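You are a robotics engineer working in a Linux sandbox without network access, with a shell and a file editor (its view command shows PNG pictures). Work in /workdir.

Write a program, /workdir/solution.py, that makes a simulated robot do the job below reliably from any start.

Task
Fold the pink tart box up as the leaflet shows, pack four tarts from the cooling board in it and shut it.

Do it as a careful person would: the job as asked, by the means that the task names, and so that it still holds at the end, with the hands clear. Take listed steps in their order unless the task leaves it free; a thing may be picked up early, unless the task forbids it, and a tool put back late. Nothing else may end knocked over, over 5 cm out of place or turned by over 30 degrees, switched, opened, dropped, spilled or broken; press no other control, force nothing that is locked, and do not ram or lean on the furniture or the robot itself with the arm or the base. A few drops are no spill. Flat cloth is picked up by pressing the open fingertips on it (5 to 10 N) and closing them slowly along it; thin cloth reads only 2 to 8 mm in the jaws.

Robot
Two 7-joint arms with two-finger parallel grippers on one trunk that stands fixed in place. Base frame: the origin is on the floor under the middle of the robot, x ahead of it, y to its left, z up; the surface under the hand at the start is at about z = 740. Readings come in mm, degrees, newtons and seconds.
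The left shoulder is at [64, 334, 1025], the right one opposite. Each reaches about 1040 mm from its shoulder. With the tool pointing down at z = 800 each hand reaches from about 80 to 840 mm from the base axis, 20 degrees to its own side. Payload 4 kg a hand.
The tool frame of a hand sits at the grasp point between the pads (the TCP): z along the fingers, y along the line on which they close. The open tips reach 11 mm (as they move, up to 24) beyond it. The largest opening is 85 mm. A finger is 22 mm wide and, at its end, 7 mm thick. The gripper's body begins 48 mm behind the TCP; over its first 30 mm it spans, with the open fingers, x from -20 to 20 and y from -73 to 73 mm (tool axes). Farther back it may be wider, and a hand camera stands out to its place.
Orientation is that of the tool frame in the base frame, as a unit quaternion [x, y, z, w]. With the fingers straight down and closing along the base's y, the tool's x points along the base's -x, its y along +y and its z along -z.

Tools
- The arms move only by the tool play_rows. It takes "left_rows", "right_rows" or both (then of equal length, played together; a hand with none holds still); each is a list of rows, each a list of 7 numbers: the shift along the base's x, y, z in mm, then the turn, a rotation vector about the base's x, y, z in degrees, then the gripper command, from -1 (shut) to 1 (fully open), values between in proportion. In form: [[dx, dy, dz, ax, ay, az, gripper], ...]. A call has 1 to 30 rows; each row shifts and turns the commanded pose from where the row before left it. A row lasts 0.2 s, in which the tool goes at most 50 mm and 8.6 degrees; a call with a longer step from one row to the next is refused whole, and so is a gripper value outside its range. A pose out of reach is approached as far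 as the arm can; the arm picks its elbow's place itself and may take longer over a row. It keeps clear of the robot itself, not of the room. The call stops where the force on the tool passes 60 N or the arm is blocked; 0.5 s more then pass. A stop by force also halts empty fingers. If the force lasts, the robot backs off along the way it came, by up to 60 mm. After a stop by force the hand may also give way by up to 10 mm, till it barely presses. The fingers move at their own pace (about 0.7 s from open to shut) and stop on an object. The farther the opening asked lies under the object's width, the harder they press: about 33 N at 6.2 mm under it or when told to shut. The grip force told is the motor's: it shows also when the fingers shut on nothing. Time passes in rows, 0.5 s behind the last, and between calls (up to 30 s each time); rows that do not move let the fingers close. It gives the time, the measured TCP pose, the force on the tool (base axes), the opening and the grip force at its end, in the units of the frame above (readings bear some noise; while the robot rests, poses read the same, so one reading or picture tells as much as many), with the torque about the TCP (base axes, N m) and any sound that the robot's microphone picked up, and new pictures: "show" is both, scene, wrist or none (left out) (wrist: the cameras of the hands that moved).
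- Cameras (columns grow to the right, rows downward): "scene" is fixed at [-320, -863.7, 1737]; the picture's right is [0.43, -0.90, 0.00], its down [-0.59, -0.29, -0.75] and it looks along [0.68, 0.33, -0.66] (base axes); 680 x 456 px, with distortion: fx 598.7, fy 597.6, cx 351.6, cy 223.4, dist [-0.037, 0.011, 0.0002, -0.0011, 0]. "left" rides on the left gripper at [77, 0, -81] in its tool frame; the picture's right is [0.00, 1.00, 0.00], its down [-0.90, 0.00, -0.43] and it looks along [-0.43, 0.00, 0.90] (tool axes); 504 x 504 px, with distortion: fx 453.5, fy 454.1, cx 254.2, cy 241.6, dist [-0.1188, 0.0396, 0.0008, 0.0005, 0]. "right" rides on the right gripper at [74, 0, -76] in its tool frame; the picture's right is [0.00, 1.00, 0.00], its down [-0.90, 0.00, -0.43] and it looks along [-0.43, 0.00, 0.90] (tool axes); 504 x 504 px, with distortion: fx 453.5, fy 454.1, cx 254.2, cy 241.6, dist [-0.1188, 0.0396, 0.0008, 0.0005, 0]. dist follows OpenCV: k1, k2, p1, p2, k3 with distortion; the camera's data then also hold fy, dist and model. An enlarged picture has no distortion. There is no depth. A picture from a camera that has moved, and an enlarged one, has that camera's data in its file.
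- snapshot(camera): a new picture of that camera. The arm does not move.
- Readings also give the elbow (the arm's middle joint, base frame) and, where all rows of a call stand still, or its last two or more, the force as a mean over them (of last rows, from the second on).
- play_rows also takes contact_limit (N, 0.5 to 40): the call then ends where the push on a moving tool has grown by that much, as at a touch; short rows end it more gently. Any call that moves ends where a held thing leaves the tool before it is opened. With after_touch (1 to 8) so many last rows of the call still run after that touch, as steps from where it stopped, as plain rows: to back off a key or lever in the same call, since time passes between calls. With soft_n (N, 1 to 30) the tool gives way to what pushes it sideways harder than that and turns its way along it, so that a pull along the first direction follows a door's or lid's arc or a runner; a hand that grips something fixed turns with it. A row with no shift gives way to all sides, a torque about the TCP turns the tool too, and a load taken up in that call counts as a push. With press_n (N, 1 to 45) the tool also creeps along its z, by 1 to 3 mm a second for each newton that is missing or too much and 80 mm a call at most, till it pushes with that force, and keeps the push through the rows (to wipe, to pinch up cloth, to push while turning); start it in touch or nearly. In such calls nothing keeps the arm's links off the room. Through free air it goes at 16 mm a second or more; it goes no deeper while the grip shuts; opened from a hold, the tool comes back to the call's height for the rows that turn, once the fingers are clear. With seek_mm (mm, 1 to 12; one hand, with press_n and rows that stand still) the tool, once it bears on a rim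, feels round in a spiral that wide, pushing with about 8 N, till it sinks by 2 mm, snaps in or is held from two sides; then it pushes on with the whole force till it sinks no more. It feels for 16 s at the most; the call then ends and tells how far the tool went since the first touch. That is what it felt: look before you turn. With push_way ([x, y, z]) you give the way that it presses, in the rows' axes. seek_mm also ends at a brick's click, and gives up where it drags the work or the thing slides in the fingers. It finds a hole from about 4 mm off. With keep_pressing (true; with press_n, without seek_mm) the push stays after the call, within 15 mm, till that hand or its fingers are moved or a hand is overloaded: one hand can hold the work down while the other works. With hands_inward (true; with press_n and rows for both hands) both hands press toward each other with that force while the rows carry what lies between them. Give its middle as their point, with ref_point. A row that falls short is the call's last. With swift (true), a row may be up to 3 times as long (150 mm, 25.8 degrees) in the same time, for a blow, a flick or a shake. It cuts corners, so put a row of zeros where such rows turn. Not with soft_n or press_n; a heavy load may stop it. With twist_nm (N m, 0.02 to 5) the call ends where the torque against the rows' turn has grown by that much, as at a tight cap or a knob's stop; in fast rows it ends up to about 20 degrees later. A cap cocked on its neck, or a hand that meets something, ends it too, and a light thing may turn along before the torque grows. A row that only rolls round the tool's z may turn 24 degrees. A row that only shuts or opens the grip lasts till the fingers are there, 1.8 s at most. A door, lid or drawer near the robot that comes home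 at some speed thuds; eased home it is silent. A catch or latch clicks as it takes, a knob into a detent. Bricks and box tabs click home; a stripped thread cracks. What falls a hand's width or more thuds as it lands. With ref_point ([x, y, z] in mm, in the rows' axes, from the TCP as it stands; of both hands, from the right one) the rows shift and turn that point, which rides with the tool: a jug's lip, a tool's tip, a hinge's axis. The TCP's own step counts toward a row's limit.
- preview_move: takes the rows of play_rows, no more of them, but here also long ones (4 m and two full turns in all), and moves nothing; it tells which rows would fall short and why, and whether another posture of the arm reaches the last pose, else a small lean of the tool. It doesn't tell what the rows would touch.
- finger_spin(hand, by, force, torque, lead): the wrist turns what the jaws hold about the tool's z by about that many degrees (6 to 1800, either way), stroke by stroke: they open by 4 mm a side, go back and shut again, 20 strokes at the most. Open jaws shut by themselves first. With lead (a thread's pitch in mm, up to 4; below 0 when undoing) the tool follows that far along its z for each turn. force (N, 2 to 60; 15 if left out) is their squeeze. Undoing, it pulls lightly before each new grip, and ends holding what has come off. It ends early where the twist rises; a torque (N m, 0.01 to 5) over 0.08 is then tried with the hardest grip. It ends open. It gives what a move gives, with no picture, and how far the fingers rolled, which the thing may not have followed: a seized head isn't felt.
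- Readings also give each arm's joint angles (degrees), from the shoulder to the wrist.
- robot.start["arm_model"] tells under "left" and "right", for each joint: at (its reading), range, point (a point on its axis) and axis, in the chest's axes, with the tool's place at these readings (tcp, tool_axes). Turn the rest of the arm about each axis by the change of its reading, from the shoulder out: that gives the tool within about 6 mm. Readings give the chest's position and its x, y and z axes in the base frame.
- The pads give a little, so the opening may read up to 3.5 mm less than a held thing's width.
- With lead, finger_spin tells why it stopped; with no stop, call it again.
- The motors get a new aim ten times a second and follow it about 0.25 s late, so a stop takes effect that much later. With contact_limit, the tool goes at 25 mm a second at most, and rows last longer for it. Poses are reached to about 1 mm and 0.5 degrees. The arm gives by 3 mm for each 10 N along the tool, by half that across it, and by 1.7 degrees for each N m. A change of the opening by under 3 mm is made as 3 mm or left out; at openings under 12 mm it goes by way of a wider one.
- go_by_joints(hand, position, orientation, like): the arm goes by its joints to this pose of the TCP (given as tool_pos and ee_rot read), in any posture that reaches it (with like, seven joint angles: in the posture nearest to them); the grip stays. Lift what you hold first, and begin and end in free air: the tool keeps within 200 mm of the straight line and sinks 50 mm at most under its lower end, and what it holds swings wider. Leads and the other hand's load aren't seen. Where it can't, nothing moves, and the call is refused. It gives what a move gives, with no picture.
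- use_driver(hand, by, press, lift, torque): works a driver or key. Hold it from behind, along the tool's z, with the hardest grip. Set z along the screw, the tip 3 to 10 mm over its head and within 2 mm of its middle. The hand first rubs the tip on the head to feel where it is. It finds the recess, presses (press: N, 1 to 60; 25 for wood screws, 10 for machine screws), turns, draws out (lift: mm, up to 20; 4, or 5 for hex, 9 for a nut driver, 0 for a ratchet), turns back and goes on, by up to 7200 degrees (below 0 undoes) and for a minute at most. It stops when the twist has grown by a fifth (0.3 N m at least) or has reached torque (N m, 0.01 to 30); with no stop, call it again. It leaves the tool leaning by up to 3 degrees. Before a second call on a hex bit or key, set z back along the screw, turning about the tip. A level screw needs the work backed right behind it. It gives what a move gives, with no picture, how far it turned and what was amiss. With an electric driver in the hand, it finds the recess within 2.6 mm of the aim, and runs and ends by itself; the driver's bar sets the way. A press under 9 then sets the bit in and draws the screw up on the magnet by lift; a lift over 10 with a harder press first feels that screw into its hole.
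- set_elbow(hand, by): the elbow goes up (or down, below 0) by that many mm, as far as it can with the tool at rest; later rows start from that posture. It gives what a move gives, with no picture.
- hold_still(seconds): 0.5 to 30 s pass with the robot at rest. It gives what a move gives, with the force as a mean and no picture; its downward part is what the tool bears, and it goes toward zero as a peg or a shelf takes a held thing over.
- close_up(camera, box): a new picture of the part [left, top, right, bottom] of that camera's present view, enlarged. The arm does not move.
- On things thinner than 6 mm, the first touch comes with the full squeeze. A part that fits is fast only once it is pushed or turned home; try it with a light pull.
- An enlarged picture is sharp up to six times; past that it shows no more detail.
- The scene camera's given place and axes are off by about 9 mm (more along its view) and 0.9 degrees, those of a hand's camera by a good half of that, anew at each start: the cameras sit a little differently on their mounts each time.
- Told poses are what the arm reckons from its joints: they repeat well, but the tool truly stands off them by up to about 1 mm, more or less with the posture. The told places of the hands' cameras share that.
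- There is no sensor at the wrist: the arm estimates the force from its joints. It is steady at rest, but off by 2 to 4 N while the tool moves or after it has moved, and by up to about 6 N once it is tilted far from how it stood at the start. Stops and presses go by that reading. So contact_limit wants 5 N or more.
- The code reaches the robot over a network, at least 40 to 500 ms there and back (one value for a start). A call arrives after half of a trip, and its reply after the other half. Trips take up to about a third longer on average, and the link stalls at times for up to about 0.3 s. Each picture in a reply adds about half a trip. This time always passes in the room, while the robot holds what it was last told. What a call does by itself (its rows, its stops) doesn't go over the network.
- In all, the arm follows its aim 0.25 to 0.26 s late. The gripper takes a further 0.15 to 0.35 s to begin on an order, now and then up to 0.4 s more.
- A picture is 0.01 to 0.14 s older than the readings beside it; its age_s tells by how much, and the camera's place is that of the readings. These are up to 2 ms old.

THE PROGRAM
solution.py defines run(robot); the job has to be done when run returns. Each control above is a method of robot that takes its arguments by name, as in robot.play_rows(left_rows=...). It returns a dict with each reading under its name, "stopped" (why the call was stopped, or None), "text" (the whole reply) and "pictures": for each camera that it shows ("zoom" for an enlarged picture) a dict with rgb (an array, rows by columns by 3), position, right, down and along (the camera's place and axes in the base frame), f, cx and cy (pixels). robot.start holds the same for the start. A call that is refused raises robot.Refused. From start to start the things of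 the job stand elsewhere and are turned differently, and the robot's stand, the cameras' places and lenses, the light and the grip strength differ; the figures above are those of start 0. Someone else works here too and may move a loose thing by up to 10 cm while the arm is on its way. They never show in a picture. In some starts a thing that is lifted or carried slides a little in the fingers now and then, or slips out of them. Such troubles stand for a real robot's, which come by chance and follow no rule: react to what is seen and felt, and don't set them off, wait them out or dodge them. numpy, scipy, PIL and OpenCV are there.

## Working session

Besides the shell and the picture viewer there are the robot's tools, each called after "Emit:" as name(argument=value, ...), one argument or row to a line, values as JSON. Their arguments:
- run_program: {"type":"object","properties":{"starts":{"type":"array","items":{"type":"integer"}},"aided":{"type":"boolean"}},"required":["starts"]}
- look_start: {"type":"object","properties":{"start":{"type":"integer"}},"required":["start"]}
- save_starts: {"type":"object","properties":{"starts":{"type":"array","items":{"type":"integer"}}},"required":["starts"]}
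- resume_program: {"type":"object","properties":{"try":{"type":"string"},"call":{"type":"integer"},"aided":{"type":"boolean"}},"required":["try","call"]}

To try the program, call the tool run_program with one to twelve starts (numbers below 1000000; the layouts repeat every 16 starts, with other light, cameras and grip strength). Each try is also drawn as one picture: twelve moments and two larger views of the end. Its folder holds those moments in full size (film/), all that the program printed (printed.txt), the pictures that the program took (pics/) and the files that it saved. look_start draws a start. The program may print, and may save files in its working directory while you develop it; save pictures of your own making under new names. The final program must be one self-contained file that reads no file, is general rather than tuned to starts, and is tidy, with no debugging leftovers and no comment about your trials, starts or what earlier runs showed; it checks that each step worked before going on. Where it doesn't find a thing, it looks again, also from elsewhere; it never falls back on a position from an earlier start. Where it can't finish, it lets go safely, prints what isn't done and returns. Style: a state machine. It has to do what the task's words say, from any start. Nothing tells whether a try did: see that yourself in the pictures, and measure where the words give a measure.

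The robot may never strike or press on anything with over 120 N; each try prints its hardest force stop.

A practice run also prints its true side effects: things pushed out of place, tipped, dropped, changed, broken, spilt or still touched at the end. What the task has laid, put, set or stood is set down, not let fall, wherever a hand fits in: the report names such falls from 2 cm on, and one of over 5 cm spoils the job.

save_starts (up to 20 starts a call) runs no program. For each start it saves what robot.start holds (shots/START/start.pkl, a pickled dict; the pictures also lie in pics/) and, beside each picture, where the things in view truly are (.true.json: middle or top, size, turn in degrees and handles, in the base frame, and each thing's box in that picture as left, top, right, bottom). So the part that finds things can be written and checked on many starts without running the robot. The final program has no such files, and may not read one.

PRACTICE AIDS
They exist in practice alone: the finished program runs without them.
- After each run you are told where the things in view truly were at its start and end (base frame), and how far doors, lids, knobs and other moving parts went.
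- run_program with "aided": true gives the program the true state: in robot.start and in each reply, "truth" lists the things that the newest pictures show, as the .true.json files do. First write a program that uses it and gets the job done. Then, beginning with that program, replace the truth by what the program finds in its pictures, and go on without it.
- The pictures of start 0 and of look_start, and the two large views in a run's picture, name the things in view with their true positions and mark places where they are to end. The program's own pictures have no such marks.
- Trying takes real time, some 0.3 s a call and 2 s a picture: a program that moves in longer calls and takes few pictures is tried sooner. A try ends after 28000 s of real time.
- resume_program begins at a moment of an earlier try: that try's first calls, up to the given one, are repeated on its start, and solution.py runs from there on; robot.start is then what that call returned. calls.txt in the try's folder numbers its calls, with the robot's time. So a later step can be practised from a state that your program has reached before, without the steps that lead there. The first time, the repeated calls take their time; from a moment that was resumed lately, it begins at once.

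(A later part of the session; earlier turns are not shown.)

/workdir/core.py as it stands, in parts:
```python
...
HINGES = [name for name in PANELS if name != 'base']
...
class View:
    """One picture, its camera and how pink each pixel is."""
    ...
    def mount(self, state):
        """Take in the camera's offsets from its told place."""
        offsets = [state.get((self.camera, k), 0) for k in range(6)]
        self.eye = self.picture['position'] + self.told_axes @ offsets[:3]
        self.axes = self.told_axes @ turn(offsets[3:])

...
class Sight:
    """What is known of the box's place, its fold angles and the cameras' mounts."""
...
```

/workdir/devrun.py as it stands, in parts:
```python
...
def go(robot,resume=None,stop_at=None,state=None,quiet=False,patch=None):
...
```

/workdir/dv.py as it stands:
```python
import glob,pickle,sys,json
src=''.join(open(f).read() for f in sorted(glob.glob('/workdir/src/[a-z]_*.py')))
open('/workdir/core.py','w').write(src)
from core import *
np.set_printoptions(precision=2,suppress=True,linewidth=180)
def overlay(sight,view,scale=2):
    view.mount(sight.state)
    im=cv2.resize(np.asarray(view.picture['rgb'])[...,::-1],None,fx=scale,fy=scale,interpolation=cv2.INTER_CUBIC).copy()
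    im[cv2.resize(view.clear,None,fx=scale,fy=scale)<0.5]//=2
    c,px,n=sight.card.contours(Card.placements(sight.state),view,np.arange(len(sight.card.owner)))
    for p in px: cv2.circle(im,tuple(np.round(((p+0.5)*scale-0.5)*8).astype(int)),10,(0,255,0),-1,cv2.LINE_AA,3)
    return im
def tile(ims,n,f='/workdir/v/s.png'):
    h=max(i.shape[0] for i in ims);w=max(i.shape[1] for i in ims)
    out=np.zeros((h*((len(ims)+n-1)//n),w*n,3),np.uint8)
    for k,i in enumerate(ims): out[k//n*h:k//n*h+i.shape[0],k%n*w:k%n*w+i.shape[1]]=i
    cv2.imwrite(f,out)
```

```bash
cd /workdir; cut -c1-200 runs/045_start4/log.txt; tail -2 runs/045_start4/calls.txt
```

```text
== c0 t0 find_box err[597.0, -400.0, 0.0] 146.0   | 
1 t5 travel:686<find_box:1209 L20 tip[304.3, 147.1, 299.9] F[0.7, -1.2, -0.9] w85.1 j7=-5 | box[597.0, -400.0] 146.0 
2 t5 find_box:1214 snap scene | box[597.0, -400.0] 146.0 
== c2 t5 survey err[-8.1, -19.2, 0.0] -2.0   | 
3 t11 travel:686<picture_of:926<survey:1224 R23 tip[54.9, 78.5, 355.3] F[-0.6, -0.4, 0.0] w85.1 j7=2 | box[-8.1, -19.2] -2.0 
4 t11 picture_of:928<survey:1224 snap right | box[-8.1, -19.2] -2.0 
5 t16 travel:686<picture_of:926<survey:1224 R12 tip[-5.3, 28.1, 197.3] F[-0.4, 0.7, 0.3] w85.1 j7=98 | box[3.8, 4.9] 0.0 
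6 t16 picture_of:928<survey:1224 snap right | box[3.8, 4.9] 0.0 
7 t18 travel:686<picture_of:926<survey:1224 R9 tip[58.4, -153.2, 337.1] F[-1.4, -0.6, 0.9] w85.1 j7=14 | box[3.8, 4.9] 0.0 
8 t18 picture_of:928<survey:1224 snap right | box[3.8, 4.9] 0.0 
9 t21 travel:686<picture_of:926<survey:1224 R11 tip[66.3, 259.8, 335.2] F[-1.4, 0.5, 0.4] w85.1 j7=-7 | box[3.8, 4.9] 0.0 
10 t21 picture_of:928<survey:1224 snap right | box[3.8, 4.9] 0.0 
11 t24 travel:686<picture_of:926<survey:1224 R9 tip[14.0, 86.2, 196.1] F[-1.5, -1.1, 0.5] w85.1 j7=-78 | box[3.8, 4.9] 0.0 
12 t24 picture_of:928<survey:1224 snap right | box[3.8, 4.9] 0.0 
== c12 t24 place_box err[0.1, 0.9, -3.1] 0.2  edge 183,232 | 
13 t33 travel:686<picture_of:926<place_box:1236 R12 tip[25.1, 64.9, 287.3] F[-1.3, 0.1, 1.4] w85.1 j7=9 | box[0.1, 0.9] 0.2 
14 t33 picture_of:928<place_box:1236 snap right | box[0.1, 0.9] 0.2 
   track True 0.3s err[0.1, 1.0, -3.1] 0.2  | est 
15 t38 travel:686<place_box:1245 R7 tip[-142.2, 95.1, 72.6] F[-1.5, -0.3, 0.3] w0.0 j7=3 | box[0.1, 1.0] 0.2 
16 t39 probe:995<place_box:1246 R2 tip[-141.7, 95.6, 11.5] F[-1.0, 0.4, -0.8] w0.0 j7=5 | box[0.1, 1.0] 0.2 
17 t40 probe:997<place_box:1246 R3 tip[-142.2, 95.4, -0.6] F[-2.1, 0.8, 1.0] w0.0 j7=5 | box[0.1, 1.0] 0.2 
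18 t42 probe:997<place_box:1246 R2 tip[-142.7, 94.9, -1.2] F[-0.0, 1.1, 5.1] w0.0 j7=5 | box[0.1, 1.0] 0.2 
19 t42 place_box:1248 R1 tip[-142.7, 94.9, 2.8] F[-1.9, 0.7, 1.2] w0.0 j7=5 | box[0.1, 1.0] 0.2 
20 t46 place_box:1249 R18 tip[-10.2, 94.7, 3.4] F[-1.7, -0.3, 1.0] w0.0 j7=7 | box[101.2, -16.2] -10.8 
21 t48 place_box:1250 R3 tip[-20.3, 94.6, 74.1] F[-1.6, 1.5, 0.7] w0.0 j7=4 | box[101.2, -16.2] -10.8 
22 t50 travel:686<picture_of:926<place_box:1236 R7 tip[20.2, 71.9, 286.2] F[-0.6, 0.3, 1.7] w84.8 j7=-3 | box[-1.2, 2.8] -0.9 
23 t50 picture_of:928<place_box:1236 snap right | box[-1.2, 2.8] -0.9 
   track True 0.3s err[0.5, 0.8, 0.9] -0.2  | est 
24 t56 travel:686<place_box:1245 R7 tip[-142.3, 55.3, 71.6] F[-1.0, 0.3, 1.3] w0.0 j7=-13 | box[0.5, 0.8] -0.2 
25 t56 probe:995<place_box:1246 R2 tip[-142.3, 54.7, 12.2] F[-2.1, -0.1, 0.8] w0.0 j7=-11 | box[0.5, 0.8] -0.2 
26 t58 probe:997<place_box:1246 R3 tip[-142.4, 55.0, 2.8] F[0.4, -0.4, 4.5] w0.0 j7=-10 | box[0.5, 0.8] -0.2 
27 t59 place_box:1248 R1 tip[-142.3, 55.2, 3.5] F[-0.7, -1.0, -0.8] w0.0 j7=-10 | box[0.5, 0.8] -0.2 
28 t61 place_box:1249 R11 tip[-67.1, 54.4, 3.8] F[-2.1, -0.7, 0.2] w0.0 j7=-14 | box[63.4, -0.1] -0.2 
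29 t63 place_box:1250 R3 tip[-77.4, 54.7, 74.1] F[-3.3, 0.8, 1.5] w0.0 j7=-17 | box[63.4, -0.1] -0.2 
30 t65 travel:686<picture_of:926<place_box:1236 R8 tip[18.4, 74.5, 285.7] F[-1.5, 0.1, 0.4] w84.8 j7=-13 | box[0.4, -0.1] -0.2 
31 t65 picture_of:928<place_box:1236 snap right | box[0.4, -0.1] -0.2 
   track True 0.3s err[-0.0, 2.8, 0.9] 0.1  | est 
== c31 t65 calibrate err[-0.0, 2.8, 0.9] 0.1  edge 39,38 | 
32 t69 travel:686<picture_of:926<calibrate:1256 R12 tip[-17.8, 122.8, 187.1] F[-0.1, -1.9, 1.5] w84.8 j7=-74 | box[-0.0, 2.8] 0.1 
33 t69 picture_of:928<calibrate:1256 snap right | box[-0.0, 2.8] 0.1 
34 t74 travel:686<picture_of:926<calibrate:1256 R22 tip[13.3, -35.8, 186.6] F[-3.0, -0.6, 0.2] w84.8 j7=85 | box[-0.0, 2.8] 0.1 
35 t74 picture_of:928<calibrate:1256 snap right | box[-0.0, 2.8] 0.1 
36 t78 travel:686<picture_of:926<calibrate:1256 R15 tip[-20.4, -8.0, 186.9] F[-0.8, 0.6, 0.5] w84.8 j7=-24 | box[-0.0, 2.8] 0.1 
37 t78 picture_of:928<calibrate:1256 snap right | box[-0.0, 2.8] 0.1 
38 t80 travel:686<park:980<calibrate:1258 R5 tip[-39.9, 149.6, 258.5] F[-1.8, -0.5, 0.2] w84.8 j7=-25 | box[-0.0, 2.8] 0.1 
39 t82 travel:686<calibrate:1260 L10 tip[119.4, -50.4, 147.9] F[-0.8, -0.8, -1.4] w85.1 j7=-29 | box[-0.0, 2.8] 0.1 
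40 t82 calibrate:1261 snap left | box[-0.0, 2.8] 0.1 
41 t84 travel:686<calibrate:1260 L4 tip[119.4, 39.4, 150.0] F[-0.7, -1.6, -1.7] w85.1 j7=-31 | box[-0.0, 2.8] 0.1 
42 t84 calibrate:1261 snap left | box[-0.0, 2.8] 0.1 
43 t86 travel:686<park:980<calibrate:1262 L4 tip[182.7, -69.4, 141.4] F[-1.8, -1.1, -1.5] w85.1 j7=-26 | box[-0.0, 2.8] 0.1 
== c43 t86 fold_right_side err[-0.1, 0.5, 0.9] -0.1  edge 38,39 | 
42 84.0 s snapshot
43 85.5 s play_rows
```

```bash
cd /workdir; cat > solution.py <<'E'
import sys
sys.path.insert(0,'/workdir')
from devrun import go
def run(robot):
    go(robot,resume=('045',43),stop_at='fold_back_wall')
E
```

```text
(no output)
```

Emit:
resume_program(
  try="045_start4",
  call=43,
  aided=true,
)

```text
start 4: the program ran to its end; ended at 340 s after 123 calls; force stops 0; side effects: none; picture: runs/046_start4/film.png
truly, at the start (base frame, mm): pink tart box middle [597.0, -400.0, 741.0], turned 146.0 degrees; tart middle [779.0, -252.0, 759.0], turned -81.0 degrees; pink tart box inside top [596.0, -401.0, 743.0], turned 146.0 degrees; tart middle [815.0, -327.0, 759.0], turned -44.0 degrees; tart middle [743.0, -177.0, 759.0], turned -118.0 degrees; tart middle [707.0, -102.0, 759.0], turned -155.0 degrees; pink tart box lid middle [484.0, -566.0, 741.0], turned to 0.0 degrees (shut 90.0, open 0.0); pink tart box left lid wing middle [556.0, -618.0, 741.0], turned to 0.0 degrees (shut 90.0, open 0.0); pink tart box lid flap middle [431.0, -643.0, 741.0], turned to 0.0 degrees (shut 90.0, open 0.0); pink tart box right lid wing middle [409.0, -519.0, 741.0], turned to 0.0 degrees (shut 90.0, open 0.0); pink tart box back wall middle [539.0, -485.0, 741.0], turned to -0.0 degrees (shut 90.0, open 0.0);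 pink tart box left back ear middle [621.0, -540.0, 741.0], turned to 0.0 degrees (shut 90.0, open 0.0); pink tart box right back ear middle [459.0, -430.0, 741.0], turned to 0.0 degrees (shut 90.0, open 0.0); crate end middle [287.0, -731.0, 810.0], turned -135.0 degrees; tart box leaflet middle [754.0, -706.0, 873.0], turned -119.0 degrees; pink tart box left side middle [679.0, -455.0, 741.0], turned to 0.0 degrees (shut 90.0, open 0.0)
truly, at the end (base frame, mm): pink tart box middle [481.0, -285.0, 741.0], turned 134.0 degrees; tart middle [779.0, -252.0, 759.0], turned -81.0 degrees; pink tart box inside top [480.0, -286.0, 743.0], turned 134.0 degrees; tart middle [815.0, -327.0, 759.0], turned -44.0 degrees; tart middle [743.0, -177.0, 759.0], turned -118.0 degrees; tart middle [707.0, -102.0, 759.0], turned -155.0 degrees; pink tart box left back ear middle [462.0, -376.0, 763.0], turned to 91.9 degrees (shut 90.0, open 0.0); pink tart box left side middle [534.0, -340.0, 763.0], turned to 90.6 degrees (shut 90.0, open 0.0); pink tart box right back ear middle [390.0, -301.0, 763.0], turned to 92.7 degrees (shut 90.0, open 0.0); pink tart box back wall middle [407.0, -357.0, 742.0], turned to 0.1 degrees (shut 90.0, open 0.0); pink tart box right side middle [428.0, -230.0, 763.0], turned to 90.5 degrees (shut 90.0, open 0.0); pink tart box wall top middle [538.0, -230.0, 785.0], turned to 83.0 degrees (shut 90.0, open 0.0); pink tart box inner wall middle [535.0, -233.0, 764.0], turned to 96.0 degrees (shut 90.0, open 0.0); pink tart box front wall middle [540.0, -228.0, 763.0], turned to 89.4 degrees (shut 90.0, open 0.0); pink tart box lid middle [337.0, -425.0, 742.0], turned to -0.1 degrees (shut 90.0, open 0.0); pink tart box left lid wing middle [396.0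, -491.0, 742.0], turned to 0.0 degrees (shut 90.0, open 0.0)
truly, parts that move: pink tart box lid turns from 90 (shut) to 0 (open) degrees: 0 at the start, -0.3 to 0 on the way, -0.1 at the end; pink tart box left lid wing turns from 90 (shut) to 0 (open) degrees: 0 at the start, 0 to 0 on the way, 0 at the end; pink tart box lid flap turns from 90 (shut) to 0 (open) degrees: 0 at the start, 0 to 0 on the way, 0 at the end; pink tart box right lid wing turns from 90 (shut) to 0 (open) degrees: 0 at the start, 0 to 0 on the way, -0 at the end; pink tart box back wall turns from 90 (shut) to 0 (open) degrees: -0 at the start, -0 to 0.3 on the way, 0.1 at the end; pink tart box left back ear turns from 90 (shut) to 0 (open) degrees: 0 at the start, -65.6 to 157.9 on the way, 91.9 at the end; pink tart box right back ear turns from 90 (shut) to 0 (open) degrees: 0 at the start, -59.8 to 158.7 on the way, 92.7 at the end; pink tart box left side turns from 90 (shut) to 0 (open) degrees: 0 at the start, -0.1 to 156.6 on the way, 90.6 at the end
c43 t86 fold_right_side err[-0.1, 0.5, 0.9] -0.1  edge 38,39 | 
c64 t125 fold_left_side err[0.3, -0.1, 0.9] 0.3  edge 42,40 | RS90 RBE-30 RFE-30
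c107 t212 fold_back_ears err[5.6, -1.5, 0.8] -0.2  edge 45,46 | LS88 LBE-35 LFE81 RS87 RBE-30 RFE82
c131 t268 roll_front err[6.1, -0.6, 0.8] 1.0  edge 45,44 | LS87 LBE92 LFE81 RS85 RBE93 RFE82
c166 t340 fold_back_wall err[5.6, 0.9, 0.8] -0.2 WT42/83 IW72/96 LS86/91 LFE83/90 RS84/90 RFE82/90 edge 48,44 | FW89 WT83 IW96 LS91 LBE92 LFE90 RS90 RBE93 RFE90
end c166 t340 real 199s err[5.6, 0.9, 0.8] -0.2 WT42/83 IW72/96 LS86/91 LFE83/90 RS84/90 RFE82/90 | FW89 WT83 IW96 LS91 LBE92 LFE90 RS90 RBE93 RFE90
```

```bash
cd /workdir; cut -c1-210 runs/046_start4/log.txt | grep -v "snap\|travel" | sed 's/, /,/g'
```

```text
== c43 t86 fold_right_side err[-0.1,0.5,0.9] -0.1  edge 38,39 | 
45 t92 press_down:1025<hold:1020<fold_right_side:1269 R2 tip[-25.4,20.4,5.8] F[-2.0,-0.3,-0.3] w0.0 j7=-24 | box[-0.1,0.5] -0.1 
46 t94 press_down:1029<hold:1020<fold_right_side:1269 R6 tip[-25.5,19.8,2.6] F[2.7,5.2,28.8] w0.0 j7=-23 | box[-0.1,0.5] -0.1 
47 t95 press_down:1031<hold:1020<fold_right_side:1269 R3 tip[-25.5,19.8,2.6] F[0.2,1.8,27.2] w0.0 j7=-23 | box[-0.1,0.5] -0.1 
   track True 0.4s err[-0.1,0.3,0.9] -0.1  | est 
51 t100 lift_from_below:1081<fold:1067<fold_right_side:1271 L3 tip[146.3,-10.7,-23.6] F[-0.0,-1.8,-2.3] w0.0 j7=-31 | box[-0.1,0.3] -0.1 
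52 t102 lift_from_below:1081<fold:1067<fold_right_side:1271 L1 tip[116.2,-10.6,-23.1] F[-0.6,-0.5,-2.1] w0.0 j7=-30 | box[-0.1,0.3] -0.1 
53 t106 overfold:1047<lift_from_below:1083<fold:1067 L22 tip[40.7,-10.0,31.7] F[13.9,-1.8,8.0] w0.0 j7=-29 | box[-2.2,-0.4] -0.1 RS143 RBE-16 RFE-16
54 t108 overfold:1050<lift_from_below:1083<fold:1067 L3 tip[37.5,-10.3,28.9] F[14.8,-2.2,9.2] w0.0 j7=-29 | box[-3.6,-0.4] -0.1 RS148 RBE-33 RFE-33
55 t109 overfold:1050<lift_from_below:1083<fold:1067 L3 tip[33.5,-9.9,27.1] F[8.6,-0.5,6.0] w0.0 j7=-29 | box[-3.6,-0.4] -0.1 RS154 RBE-57 RFE-57
56 t110 overfold:1050<lift_from_below:1083<fold:1067 L3 tip[32.9,-9.8,27.4] F[4.9,-0.2,3.9] w0.0 j7=-29 | box[-3.6,-0.4] -0.1 RS155 RBE-60 RFE-60
57 t111 overfold:1050<lift_from_below:1083<fold:1067 L3 tip[33.2,-10.1,27.7] F[4.5,0.1,2.7] w0.0 j7=-29 | box[-3.6,-0.4] -0.1 RS154 RBE-58 RFE-58
58 t115 wait:601<overfold:1051<lift_from_below:1083 L0 tip[33.2,-10.1,27.8] F[4.2,0.1,2.9] w0.0 j7=-29 R0 tip[-28.4,19.3,2.7] F[-3.5,1.6,28.8] w0.0 j7=-23 | box[-3.6,-0.4] -0.1 RS154 RBE-57 RFE-57
59 t117 overfold:1053<lift_from_below:1083<fold:1067 L6 tip[112.8,-10.4,79.9] F[-1.6,-1.3,-2.8] w0.0 j7=-27 | box[-3.6,-0.4] -0.1 RS90 RBE-30 RFE-30
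60 t118 rise:698<lift_from_below:1084<fold:1067 L2 tip[112.8,-10.3,93.7] F[-1.1,-1.0,-2.9] w0.0 j7=-26 | box[-3.6,-0.4] -0.1 RS90 RBE-30 RFE-30
   track True 2.2s err[-1.1,-0.1,0.9] 0.3  | est RS90 RFE-31 RBE-31
64 t125 rise:698<let_go:1037<fold_right_side:1273 R4 tip[-21.3,21.8,91.8] F[-2.7,0.8,0.3] w0.0 j7=-28 | box[0.3,-0.1] 0.3 RS90 RBE-30 RFE-30
== c64 t125 fold_left_side err[0.3,-0.1,0.9] 0.3  edge 42,40 | RS90 RBE-30 RFE-30
   track True 0.5s err[-0.8,0.1,0.9] 0.2  | est 
68 t133 press_down:1025<hold:1020<fold_left_side:1278 L2 tip[-2.8,42.5,11.9] F[-1.2,-0.2,-2.8] w0.0 j7=-41 | box[-0.8,0.1] 0.2 RS90 RBE-30 RFE-30
69 t135 press_down:1029<hold:1020<fold_left_side:1278 L6 tip[-6.7,43.5,10.2] F[10.6,-4.1,30.1] w0.0 j7=-42 | box[-5.1,1.5] 0.2 RS90 RBE-30 RFE-30
70 t136 press_down:1031<hold:1020<fold_left_side:1278 L3 tip[-6.9,43.6,10.3] F[5.2,-4.2,31.1] w0.0 j7=-42 | box[-5.1,1.5] 0.2 RS90 RBE-30 RFE-30
   track True 0.2s err[-0.9,0.3,0.9] 0.2  | est 
74 t141 probe:995<lift_by_edge:1107<fold:1067 R4 tip[-139.8,40.7,9.1] F[-0.5,-0.4,1.8] w0.0 j7=-15 | box[-0.9,0.3] 0.2 RS90 RBE-30 RFE-30
75 t143 probe:997<lift_by_edge:1107<fold:1067 R3 tip[-138.7,40.1,0.1] F[-0.4,2.0,7.0] w0.0 j7=-14 | box[-0.9,0.3] 0.2 RS90 RBE-30 RFE-30
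76 t144 lift_by_edge:1108<fold:1067<fold_left_side:1280 R6 tip[-130.9,40.4,0.1] F[-12.8,-1.2,0.1] w0.0 j7=-15 | box[-0.9,0.3] 0.2 RS90 RBE-30 RFE-30
77 t147 lift_by_edge:1110<fold:1067<fold_left_side:1280 R9 tip[-117.9,40.6,31.6] F[-14.0,1.1,3.6] w0.0 j7=-17 | box[-0.9,0.3] 0.2 LS47 RS90 RBE-30 RFE-30
78 t148 lift_by_edge:1111<fold:1067<fold_left_side:1280 R1 tip[-139.0,40.7,29.9] F[-0.0,1.3,1.6] w0.0 j7=-16 | box[-0.9,0.3] 0.2 LS19 RS90 RBE-30 RFE-30
79 t149 lift_by_edge:1115<fold:1067<fold_left_side:1280 R3 tip[-139.0,-43.9,5.1] F[-0.4,-1.0,0.5] w0.0 j7=-24 | box[-0.9,0.3] 0.2 LS19 RS90 RBE-30 RFE-30
80 t151 lift_by_edge:1116<fold:1067<fold_left_side:1280 R8 tip[-101.6,-44.7,31.4] F[-7.1,-0.6,3.0] w0.0 j7=-27 | box[-0.9,0.3] 0.2 LS73 RS90 RBE-30 RFE-30
81 t154 overfold:1047<lift_by_edge:1118<fold:1067 R11 tip[-60.8,-43.8,24.8] F[-9.6,1.5,11.1] w0.0 j7=-28 | box[-0.9,0.3] 0.2 LS141 LBE-12 LFE-12 RS90 RBE-30 RFE-30
82 t155 overfold:1050<lift_by_edge:1118<fold:1067 R3 tip[-58.1,-43.9,21.5] F[-10.6,4.1,15.0] w0.0 j7=-28 | box[-0.9,0.3] 0.2 LS148 LBE-30 LFE-30 RS90 RBE-30 RFE-30
83 t157 overfold:1050<lift_by_edge:1118<fold:1067 R3 tip[-56.7,-43.9,19.2] F[-10.1,2.6,10.0] w0.0 j7=-28 | box[-0.9,0.3] 0.2 LS152 LBE-48 LFE-48 RS90 RBE-30 RFE-30
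84 t158 overfold:1050<lift_by_edge:1118<fold:1067 R3 tip[-55.7,-43.8,17.5] F[-9.6,1.9,7.0] w0.0 j7=-28 | box[-0.9,0.3] 0.2 LS156 LBE-61 LFE-61 RS90 RBE-30 RFE-30
85 t159 overfold:1050<lift_by_edge:1118<fold:1067 R3 tip[-55.5,-43.9,17.0] F[-8.1,2.1,7.4] w0.0 j7=-28 | box[-0.9,0.3] 0.2 LS156 LBE-64 LFE-65 RS90 RBE-30 RFE-30
86 t163 wait:601<overfold:1051<lift_by_edge:1118 L0 tip[-3.0,42.8,10.2] F[3.9,-3.0,30.4] w0.0 j7=-42 R0 tip[-55.4,-43.8,17.0] F[-8.4,1.7,6.0] w0.0 j7=-28 | box[-0.9,0.3] 0.2 LS157 LBE-66 LFE-66 RS90 RB
87 t165 overfold:1053<lift_by_edge:1118<fold:1067 R6 tip[-118.7,-44.0,87.5] F[-3.0,-0.9,-1.4] w0.0 j7=-27 | box[-0.9,0.3] 0.2 LS92 LBE-35 LFE-35 RS90 RBE-30 RFE-30
88 t166 rise:698<lift_by_edge:1119<fold:1067 R3 tip[-118.4,-44.3,166.2] F[-1.3,-0.4,0.1] w0.0 j7=-30 | box[-0.9,0.3] 0.2 LS92 LBE-35 LFE-35 RS90 RBE-30 RFE-30
   track True 2.5s err[-0.5,-0.2,0.8] -0.1  | est LS92 LFE-35 LBE-35
92 t173 swing_ear:1132<fold:1067<fold_left_side:1282 R3 tip[-127.9,-88.7,53.3] F[-1.9,-0.1,0.9] w0.0 j7=-30 | box[-1.2,0.5] -0.1 LS92 LBE-35 LFE-35 RS90 RBE-30 RFE-30
93 t175 swing_ear:1133<fold:1067<fold_left_side:1282 R1 tip[-127.1,-88.2,17.5] F[-2.7,0.7,1.3] w0.0 j7=-29 | box[-1.2,0.5] -0.1 LS92 LBE-35 LFE-35 RS90 RBE-30 RFE-30
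94 t179 swing_ear:1135<fold:1067<fold_left_side:1282 R19 tip[-36.9,-51.6,17.6] F[-1.3,0.3,0.0] w0.0 j7=-29 | box[-1.2,0.5] -0.1 LS89 LBE-35 LFE141 RS90 RBE-30 RFE-30
95 t185 wait:601<swing_ear:1136<fold:1067 L0 tip[-3.1,42.7,10.1] F[3.3,-3.3,31.1] w0.0 j7=-42 | box[-1.2,0.5] -0.1 LS89 LBE-35 LFE140 RS90 RBE-30 RFE-30
96 t187 swing_ear:1138<fold:1067<fold_left_side:1282 R9 tip[-50.7,-112.8,168.1] F[-1.8,0.6,1.6] w0.0 j7=-40 | box[-1.2,0.5] -0.1 LS88 LBE-35 LFE82 RS90 RBE-30 RFE-30
   track True 1.1s err[-0.6,0.2,0.8] -0.2  | est LFE82
100 t193 swing_ear:1132<fold:1067<fold_left_side:1282 R3 tip[124.9,-91.3,52.9] F[-1.8,0.0,1.6] w0.0 j7=-50 | box[-0.6,0.2] -0.2 LS88 LBE-35 LFE82 RS90 RBE-30 RFE-30
101 t195 swing_ear:1133<fold:1067<fold_left_side:1282 R1 tip[124.7,-91.1,17.6] F[-2.3,-0.4,-0.5] w0.0 j7=-48 | box[-0.6,0.2] -0.2 LS88 LBE-35 LFE82 RS90 RBE-30 RFE-30
102 t200 swing_ear:1135<fold:1067<fold_left_side:1282 R19 tip[36.4,-51.4,17.6] F[-3.2,-0.5,0.3] w0.0 j7=-37 | box[-0.6,0.2] -0.2 LS88 LBE-35 LFE82 RS88 RBE-30 RFE141
103 t205 wait:601<swing_ear:1136<fold:1067 L0 tip[-3.2,42.7,9.8] F[2.3,-2.8,30.8] w0.0 j7=-42 | box[-1.3,0.9] -0.2 LS88 LBE-35 LFE82 RS88 RBE-30 RFE141
104 t208 swing_ear:1138<fold:1067<fold_left_side:1282 R9 tip[50.9,-112.2,168.4] F[-2.9,0.8,-0.2] w0.0 j7=-49 | box[-1.3,0.9] -0.2 LS88 LBE-35 LFE82 RS87 RBE-30 RFE82
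   track True 1.0s err[-0.8,0.6,0.8] -0.2  | est RFE82
107 t212 rise:698<fold_left_side:1283 L3 tip[7.0,38.1,41.2] F[-1.5,-0.2,-1.3] w0.0 j7=-40 | box[5.6,-1.5] -0.2 LS88 LBE-35 LFE81 RS87 RBE-30 RFE82
== c107 t212 fold_back_ears err[5.6,-1.5,0.8] -0.2  edge 45,46 | LS88 LBE-35 LFE81 RS87 RBE-30 RFE82
109 t218 press_down:1025<hold:1020<fold_back_ears:1287 L2 tip[-2.0,-41.1,12.0] F[0.9,-0.8,-2.0] w0.0 j7=12 | box[5.6,-1.5] -0.2 LS88 LBE-35 LFE81 RS87 RBE-30 RFE82
110 t220 press_down:1029<hold:1020<fold_back_ears:1287 L6 tip[-6.8,-41.4,9.7] F[14.6,-3.8,30.1] w0.0 j7=13 | box[1.4,-0.1] -0.2 LS88 LBE-35 LFE81 RS87 RBE-30 RFE82
111 t222 press_down:1031<hold:1020<fold_back_ears:1287 L3 tip[-6.8,-41.5,9.8] F[6.8,-2.3,30.2] w0.0 j7=13 | box[1.4,-0.1] -0.2 LS88 LBE-35 LFE81 RS87 RBE-30 RFE82
   track True 0.6s err[-0.4,0.9,0.8] -0.2  | est 
115 t226 swing_ear:1132<fold:1067<fold_back_ears:1290 R3 tip[-123.4,85.5,52.3] F[-3.5,-0.8,1.3] w0.0 j7=-11 | box[-0.4,0.9] -0.2 LS88 LBE-35 LFE81 RS87 RBE-30 RFE82
116 t228 swing_ear:1133<fold:1067<fold_back_ears:1290 R1 tip[-123.8,85.9,17.3] F[-2.5,-0.2,0.6] w0.0 j7=-9 | box[-0.4,0.9] -0.2 LS88 LBE-35 LFE81 RS87 RBE-30 RFE82
117 t233 swing_ear:1135<fold:1067<fold_back_ears:1290 R19 tip[-50.9,49.3,16.9] F[-0.6,0.4,-0.5] w0.0 j7=-16 | box[-1.1,0.2] -0.2 LS88 LBE158 LFE81 RS87 RBE-30 RFE82
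118 t238 wait:601<swing_ear:1136<fold:1067 L0 tip[-9.2,-40.5,9.9] F[6.7,-2.5,30.9] w0.0 j7=13 | box[-1.1,0.2] -0.2 LS88 LBE157 LFE81 RS87 RBE-30 RFE82
119 t241 swing_ear:1138<fold:1067<fold_back_ears:1290 R9 tip[-56.3,109.6,167.4] F[-3.4,0.6,0.3] w0.0 j7=-19 | box[-1.1,0.2] -0.2 LS87 LBE92 LFE81 RS87 RBE-30 RFE82
   track True 1.1s err[-0.5,0.1,0.8] -0.1  | est LBE92
123 t247 swing_ear:1132<fold:1067<fold_back_ears:1290 R3 tip[121.1,89.4,52.3] F[-3.0,0.5,-1.2] w0.0 j7=-36 | box[-0.5,0.1] -0.1 LS87 LBE92 LFE81 RS87 RBE-30 RFE82
124 t249 swing_ear:1133<fold:1067<fold_back_ears:1290 R1 tip[122.2,89.1,16.8] F[-1.2,0.8,-0.3] w0.0 j7=-31 | box[-0.5,0.1] -0.1 LS87 LBE92 LFE81 RS87 RBE-30 RFE82
125 t253 swing_ear:1135<fold:1067<fold_back_ears:1290 R19 tip[50.6,48.8,16.9] F[-2.5,1.1,0.3] w0.0 j7=-30 | box[-0.5,0.1] -0.1 LS87 LBE92 LFE81 RS87 RBE158 RFE82
126 t259 wait:601<swing_ear:1136<fold:1067 L0 tip[-9.1,-40.4,10.2] F[5.7,-2.3,30.7] w0.0 j7=13 | box[-1.2,0.8] -0.1 LS87 LBE92 LFE81 RS85 RBE159 RFE82
127 t262 swing_ear:1138<fold:1067<fold_back_ears:1290 R9 tip[57.1,109.5,167.1] F[-1.6,0.5,-1.6] w0.0 j7=-39 | box[-1.2,0.8] -0.1 LS87 LBE92 LFE81 RS85 RBE93 RFE82
   track True 1.0s err[-1.0,0.8,0.8] 0.0  | est RBE93
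130 t266 rise:698<let_go:1037<fold_back_ears:1291 L4 tip[1.9,-42.2,79.5] F[-0.3,-1.3,-1.6] w0.0 j7=12 | box[6.1,-0.6] 1.0 LS87 LBE92 LFE81 RS85 RBE93 RFE82
== c131 t268 roll_front err[6.1,-0.6,0.8] 1.0  edge 45,44 | LS87 LBE92 LFE81 RS85 RBE93 RFE82
133 t274 press_down:1025<hold:1020<roll_front:1296 R2 tip[-19.9,29.0,6.5] F[-1.8,-0.1,0.5] w0.0 j7=-25 | box[6.1,-0.6] 1.0 LS87 LBE92 LFE81 RS85 RBE93 RFE82
134 t276 press_down:1029<hold:1020<roll_front:1296 R6 tip[-19.7,28.8,2.6] F[2.2,6.0,28.9] w0.0 j7=-24 | box[6.1,-0.6] 1.0 LS87 LBE92 LFE81 RS85 RBE93 RFE82
135 t277 press_down:1031<hold:1020<roll_front:1296 R3 tip[-19.6,28.7,2.7] F[1.4,2.8,27.7] w0.0 j7=-24 | box[6.1,-0.6] 1.0 LS87 LBE92 LFE81 RS85 RBE93 RFE82
   track True 1.2s err[-0.5,0.6,0.8] 0.2  | est 
139 t283 raise_wall:1156<roll_front:1299 L3 tip[102.8,-123.7,-33.4] F[-1.0,-3.0,-1.3] w0.0 j7=-9 | box[-0.5,0.6] 0.2 LS87 LBE92 LFE81 RS85 RBE93 RFE82
140 t286 raise_wall:1157<roll_front:1299 L1 tip[62.9,-123.8,-33.3] F[-1.3,-1.7,-1.7] w0.0 j7=-9 | box[-1.2,-0.1] 0.2 LS87 LBE92 LFE81 RS85 RBE93 RFE82
141 t290 raise_wall:1159<roll_front:1299 L17 tip[51.7,-98.9,39.8] F[-1.4,-6.4,-5.1] w0.0 j7=-8 | box[-4.0,-1.5] -1.8 FW91 LS85 LBE92 LFE90 RS84 RBE93 RFE90
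142 t294 wait:601<raise_wall:1160<roll_front:1299 L0 tip[51.8,-98.6,39.9] F[-1.2,-6.1,-4.9] w0.0 j7=-8 R0 tip[-28.5,29.8,2.5] F[-3.1,2.3,27.2] w0.0 j7=-24 | box[-3.3,-0.8] -1.8 FW91 LS85 LBE92 LFE90 RS
143 t296 raise_wall:1161<roll_front:1299 L7 tip[113.9,-137.7,79.7] F[-1.4,-1.5,-2.2] w0.0 j7=-8 | box[-3.3,-0.8] -1.8 FW50 LS85 LBE92 LFE83 RS84 RBE93 RFE82
   track True 1.0s err[-0.2,-0.2,0.8] -0.2  | est FW50
147 t304 roll_front:1306 L3 tip[10.6,-168.6,49.5] F[1.4,-1.2,-1.1] w44.5 j7=13 | box[-0.2,-0.2] -0.2 FW50 LS85 LBE92 LFE83 RS84 RBE93 RFE82
148 t309 roll_front:1307 L18 tip[8.5,-68.8,50.7] F[-0.8,-5.5,3.3] w44.2 j7=-6 | box[-0.2,-0.2] -0.2 FW91 WT62 IW11 LS85 LBE92 LFE99 RS84 RBE93 RFE98
149 t311 roll_front:1309 L6 tip[8.1,-65.0,39.7] F[-1.4,-3.1,4.2] w42.2 j7=-18 | box[-0.2,-0.2] -0.2 FW91 WT85 IW21 LS88 LBE92 LFE95 RS88 RBE93 RFE95
150 t312 roll_front:1309 L4 tip[8.8,-67.2,33.8] F[2.4,-3.7,1.6] w35.2 j7=-24 | box[-0.2,-0.2] -0.2 FW91 WT98 IW29 LS91 LBE92 LFE93 RS91 RBE93 RFE93 STOP stopped in row 2 (left hand): the held thing left th
151 t314 roll_front:1309 L3 tip[8.2,-66.7,25.7] F[-1.7,-2.9,2.8] w33.6 j7=-24 | box[-0.2,-0.2] -0.2 FW91 WT97 IW36 LS91 LBE92 LFE91 RS91 RBE93 RFE91
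152 t316 roll_front:1309 L4 tip[8.1,-70.1,16.1] F[-0.0,-2.1,4.1] w27.2 j7=-25 | box[-0.2,-0.2] -0.2 FW91 WT98 IW53 LS91 LBE92 LFE90 RS91 RBE93 RFE90
153 t318 roll_front:1309 L3 tip[8.0,-72.4,15.1] F[-1.6,0.6,2.4] w23.0 j7=-24 | box[-0.2,-0.2] -0.2 FW89 WT96 IW63 LS91 LBE92 LFE90 RS91 RBE93 RFE90
154 t319 roll_front:1310 L4 tip[8.0,-73.1,15.3] F[-1.5,2.5,2.2] w22.1 j7=-24 | box[-0.2,-0.2] -0.2 FW88 WT92 IW68 LS91 LBE92 LFE90 RS91 RBE93 RFE90
155 t321 roll_front:1313 L6 tip[8.5,-76.1,15.8] F[-1.1,-3.1,1.4] w16.0 j7=-20 | box[-0.2,-0.2] -0.2 FW89 WT76 IW94 LS91 LBE92 LFE90 RS91 RBE93 RFE90
156 t323 roll_front:1313 L5 tip[8.5,-77.2,15.8] F[-0.7,-1.1,2.3] w14.1 j7=-17 | box[-0.2,-0.2] -0.2 FW89 WT72 IW101 LS91 LBE92 LFE90 RS90 RBE93 RFE90
157 t325 roll_front:1313 L6 tip[8.3,-77.6,15.8] F[0.3,-0.4,2.0] w13.1 j7=-20 | box[-0.2,-0.2] -0.2 FW89 WT71 IW103 LS91 LBE92 LFE90 RS90 RBE93 RFE90
158 t326 roll_front:1313 L5 tip[8.3,-79.1,15.6] F[-0.3,-2.1,3.7] w9.3 j7=-24 | box[-0.2,-0.2] -0.2 FW90 WT71 IW109 LS91 LBE92 LFE90 RS90 RBE93 RFE90
159 t329 roll_front:1314 L5 tip[30.7,-79.7,82.3] F[-0.7,-0.3,-3.3] w34.6 j7=-22 | box[-0.2,-0.2] -0.2 FW90 WT76 IW103 LS91 LBE92 LFE90 RS90 RBE93 RFE90
161 t331 roll_front:1318 L1 tip[-10.6,-78.3,53.4] F[-2.2,-1.3,-1.1] w0.0 j7=-20 | box[-0.2,-0.2] -0.2 FW89 WT82 IW96 LS91 LBE92 LFE90 RS90 RBE93 RFE90 !heard: click,click
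162 t334 roll_front:1319 L10 tip[-11.2,-77.6,51.9] F[5.1,-1.9,13.8] w0.0 j7=-20 | box[-0.2,-0.2] -0.2 FW90 WT83 IW96 LS91 LBE92 LFE90 RS90 RBE93 RFE90
163 t335 rise:698<roll_front:1320 L2 tip[-10.1,-77.4,75.8] F[-0.8,-1.0,-0.6] w0.0 j7=-19 | box[-0.2,-0.2] -0.2 FW89 WT83 IW96 LS91 LBE92 LFE90 RS90 RBE93 RFE90
   track True 1.9s err[4.9,0.1,0.8] -0.2 WT42/83 IW72/96 LS86/91 LFE83/90 RS84/90 RFE82/90 | est FW89 WT42 IW72
166 t340 rise:698<roll_front:1325 R3 tip[-16.8,33.4,52.3] F[-2.1,0.9,0.2] w0.0 j7=-27 | box[5.6,0.9] -0.2 FW89 WT83 IW96 LS91 LBE92 LFE90 RS90 RBE93 RFE90
== c166 t340 fold_back_wall err[5.6,0.9,0.8] -0.2 WT42/83 IW72/96 LS86/91 LFE83/90 RS84/90 RFE82/90 edge 48,44 | FW89 WT83 IW96 LS91 LBE92 LFE90 RS90 RBE93 RFE90
```

```bash
cd /workdir; cat >> dv.py <<'E'
TN={'flap':'lid flap','left wing':'left lid wing','right wing':'right lid wing'}
def load(run,n):
    d=pickle.load(open(glob.glob(f'/workdir/runs/{run}*/view_{n:04d}.pkl')[0],'rb'))
    s=Sight(740);s.state.update(d['state']);v=View(d['camera'],d['picture'],d['hidden']);v.mount(s.state)
    t={n:d['truth'].get('pink tart box '+TN.get(n,n),{}).get('now',s.state[n]) for n in HINGES}
    b=d['truth'].get('pink tart box')
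    if b: t.update(x=b['centre'][0],y=b['centre'][1],yaw=b['yaw'])
    return s,v,t,d
E
ls runs/046_start4/view*; python - <<'E'
from dv import *
s,v,t,d=load('046',165)
a=overlay(s,v,1.6)
s.state.update(t)
b=overlay(s,v,1.6)
print(s.state)
tile([a,b],2)
E
```

```text
runs/046_start4/view_0049.pkl
runs/046_start4/view_0062.pkl
runs/046_start4/view_0066.pkl
runs/046_start4/view_0072.pkl
runs/046_start4/view_0090.pkl
runs/046_start4/view_0098.pkl
runs/046_start4/view_0106.pkl
runs/046_start4/view_0113.pkl
runs/046_start4/view_0121.pkl
runs/046_start4/view_0129.pkl
runs/046_start4/view_0137.pkl
runs/046_start4/view_0145.pkl
runs/046_start4/view_0165.pkl
{'x': 482.0, 'y': -285.0, 'z': np.float64(739.1736051000235), 'yaw': 134.0, 'front wall': 89.4, 'wall top': 83.0, 'inner wall': 96.0, 'back wall': 0.3, 'lid': -0.2, 'flap': 0.0, 'left side': 90.6, 'left back ear': 91.9, 'left front ear': 89.6, 'left wing': 0.0, 'right side': 90.5, 'right back ear': 92.7, 'right front ear': 89.6, 'right wing': -0.0, ('right', 0): np.float64(4.153638646899146), ('right', 1): np.float64(4.974722074299273), ('right', 2): np.float64(4.700796116776717), ('right', 3): np.float64(0.25163635858922895), ('right', 4): np.float64(-0.052500400647681675), ('right', 5): np.float64(-0.12125117512357679), ('left', 0): np.float64(0.9266761250890504), ('left', 1): np.float64(-0.4783927419314596), ('left', 2): np.float64(8.642963774149553), ('left', 3): np.float64(0.14556618320000045), ('left', 4): np.float64(-0.2639189679617635), ('left', 5): np.float64(-0.06976586505011823)}
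```

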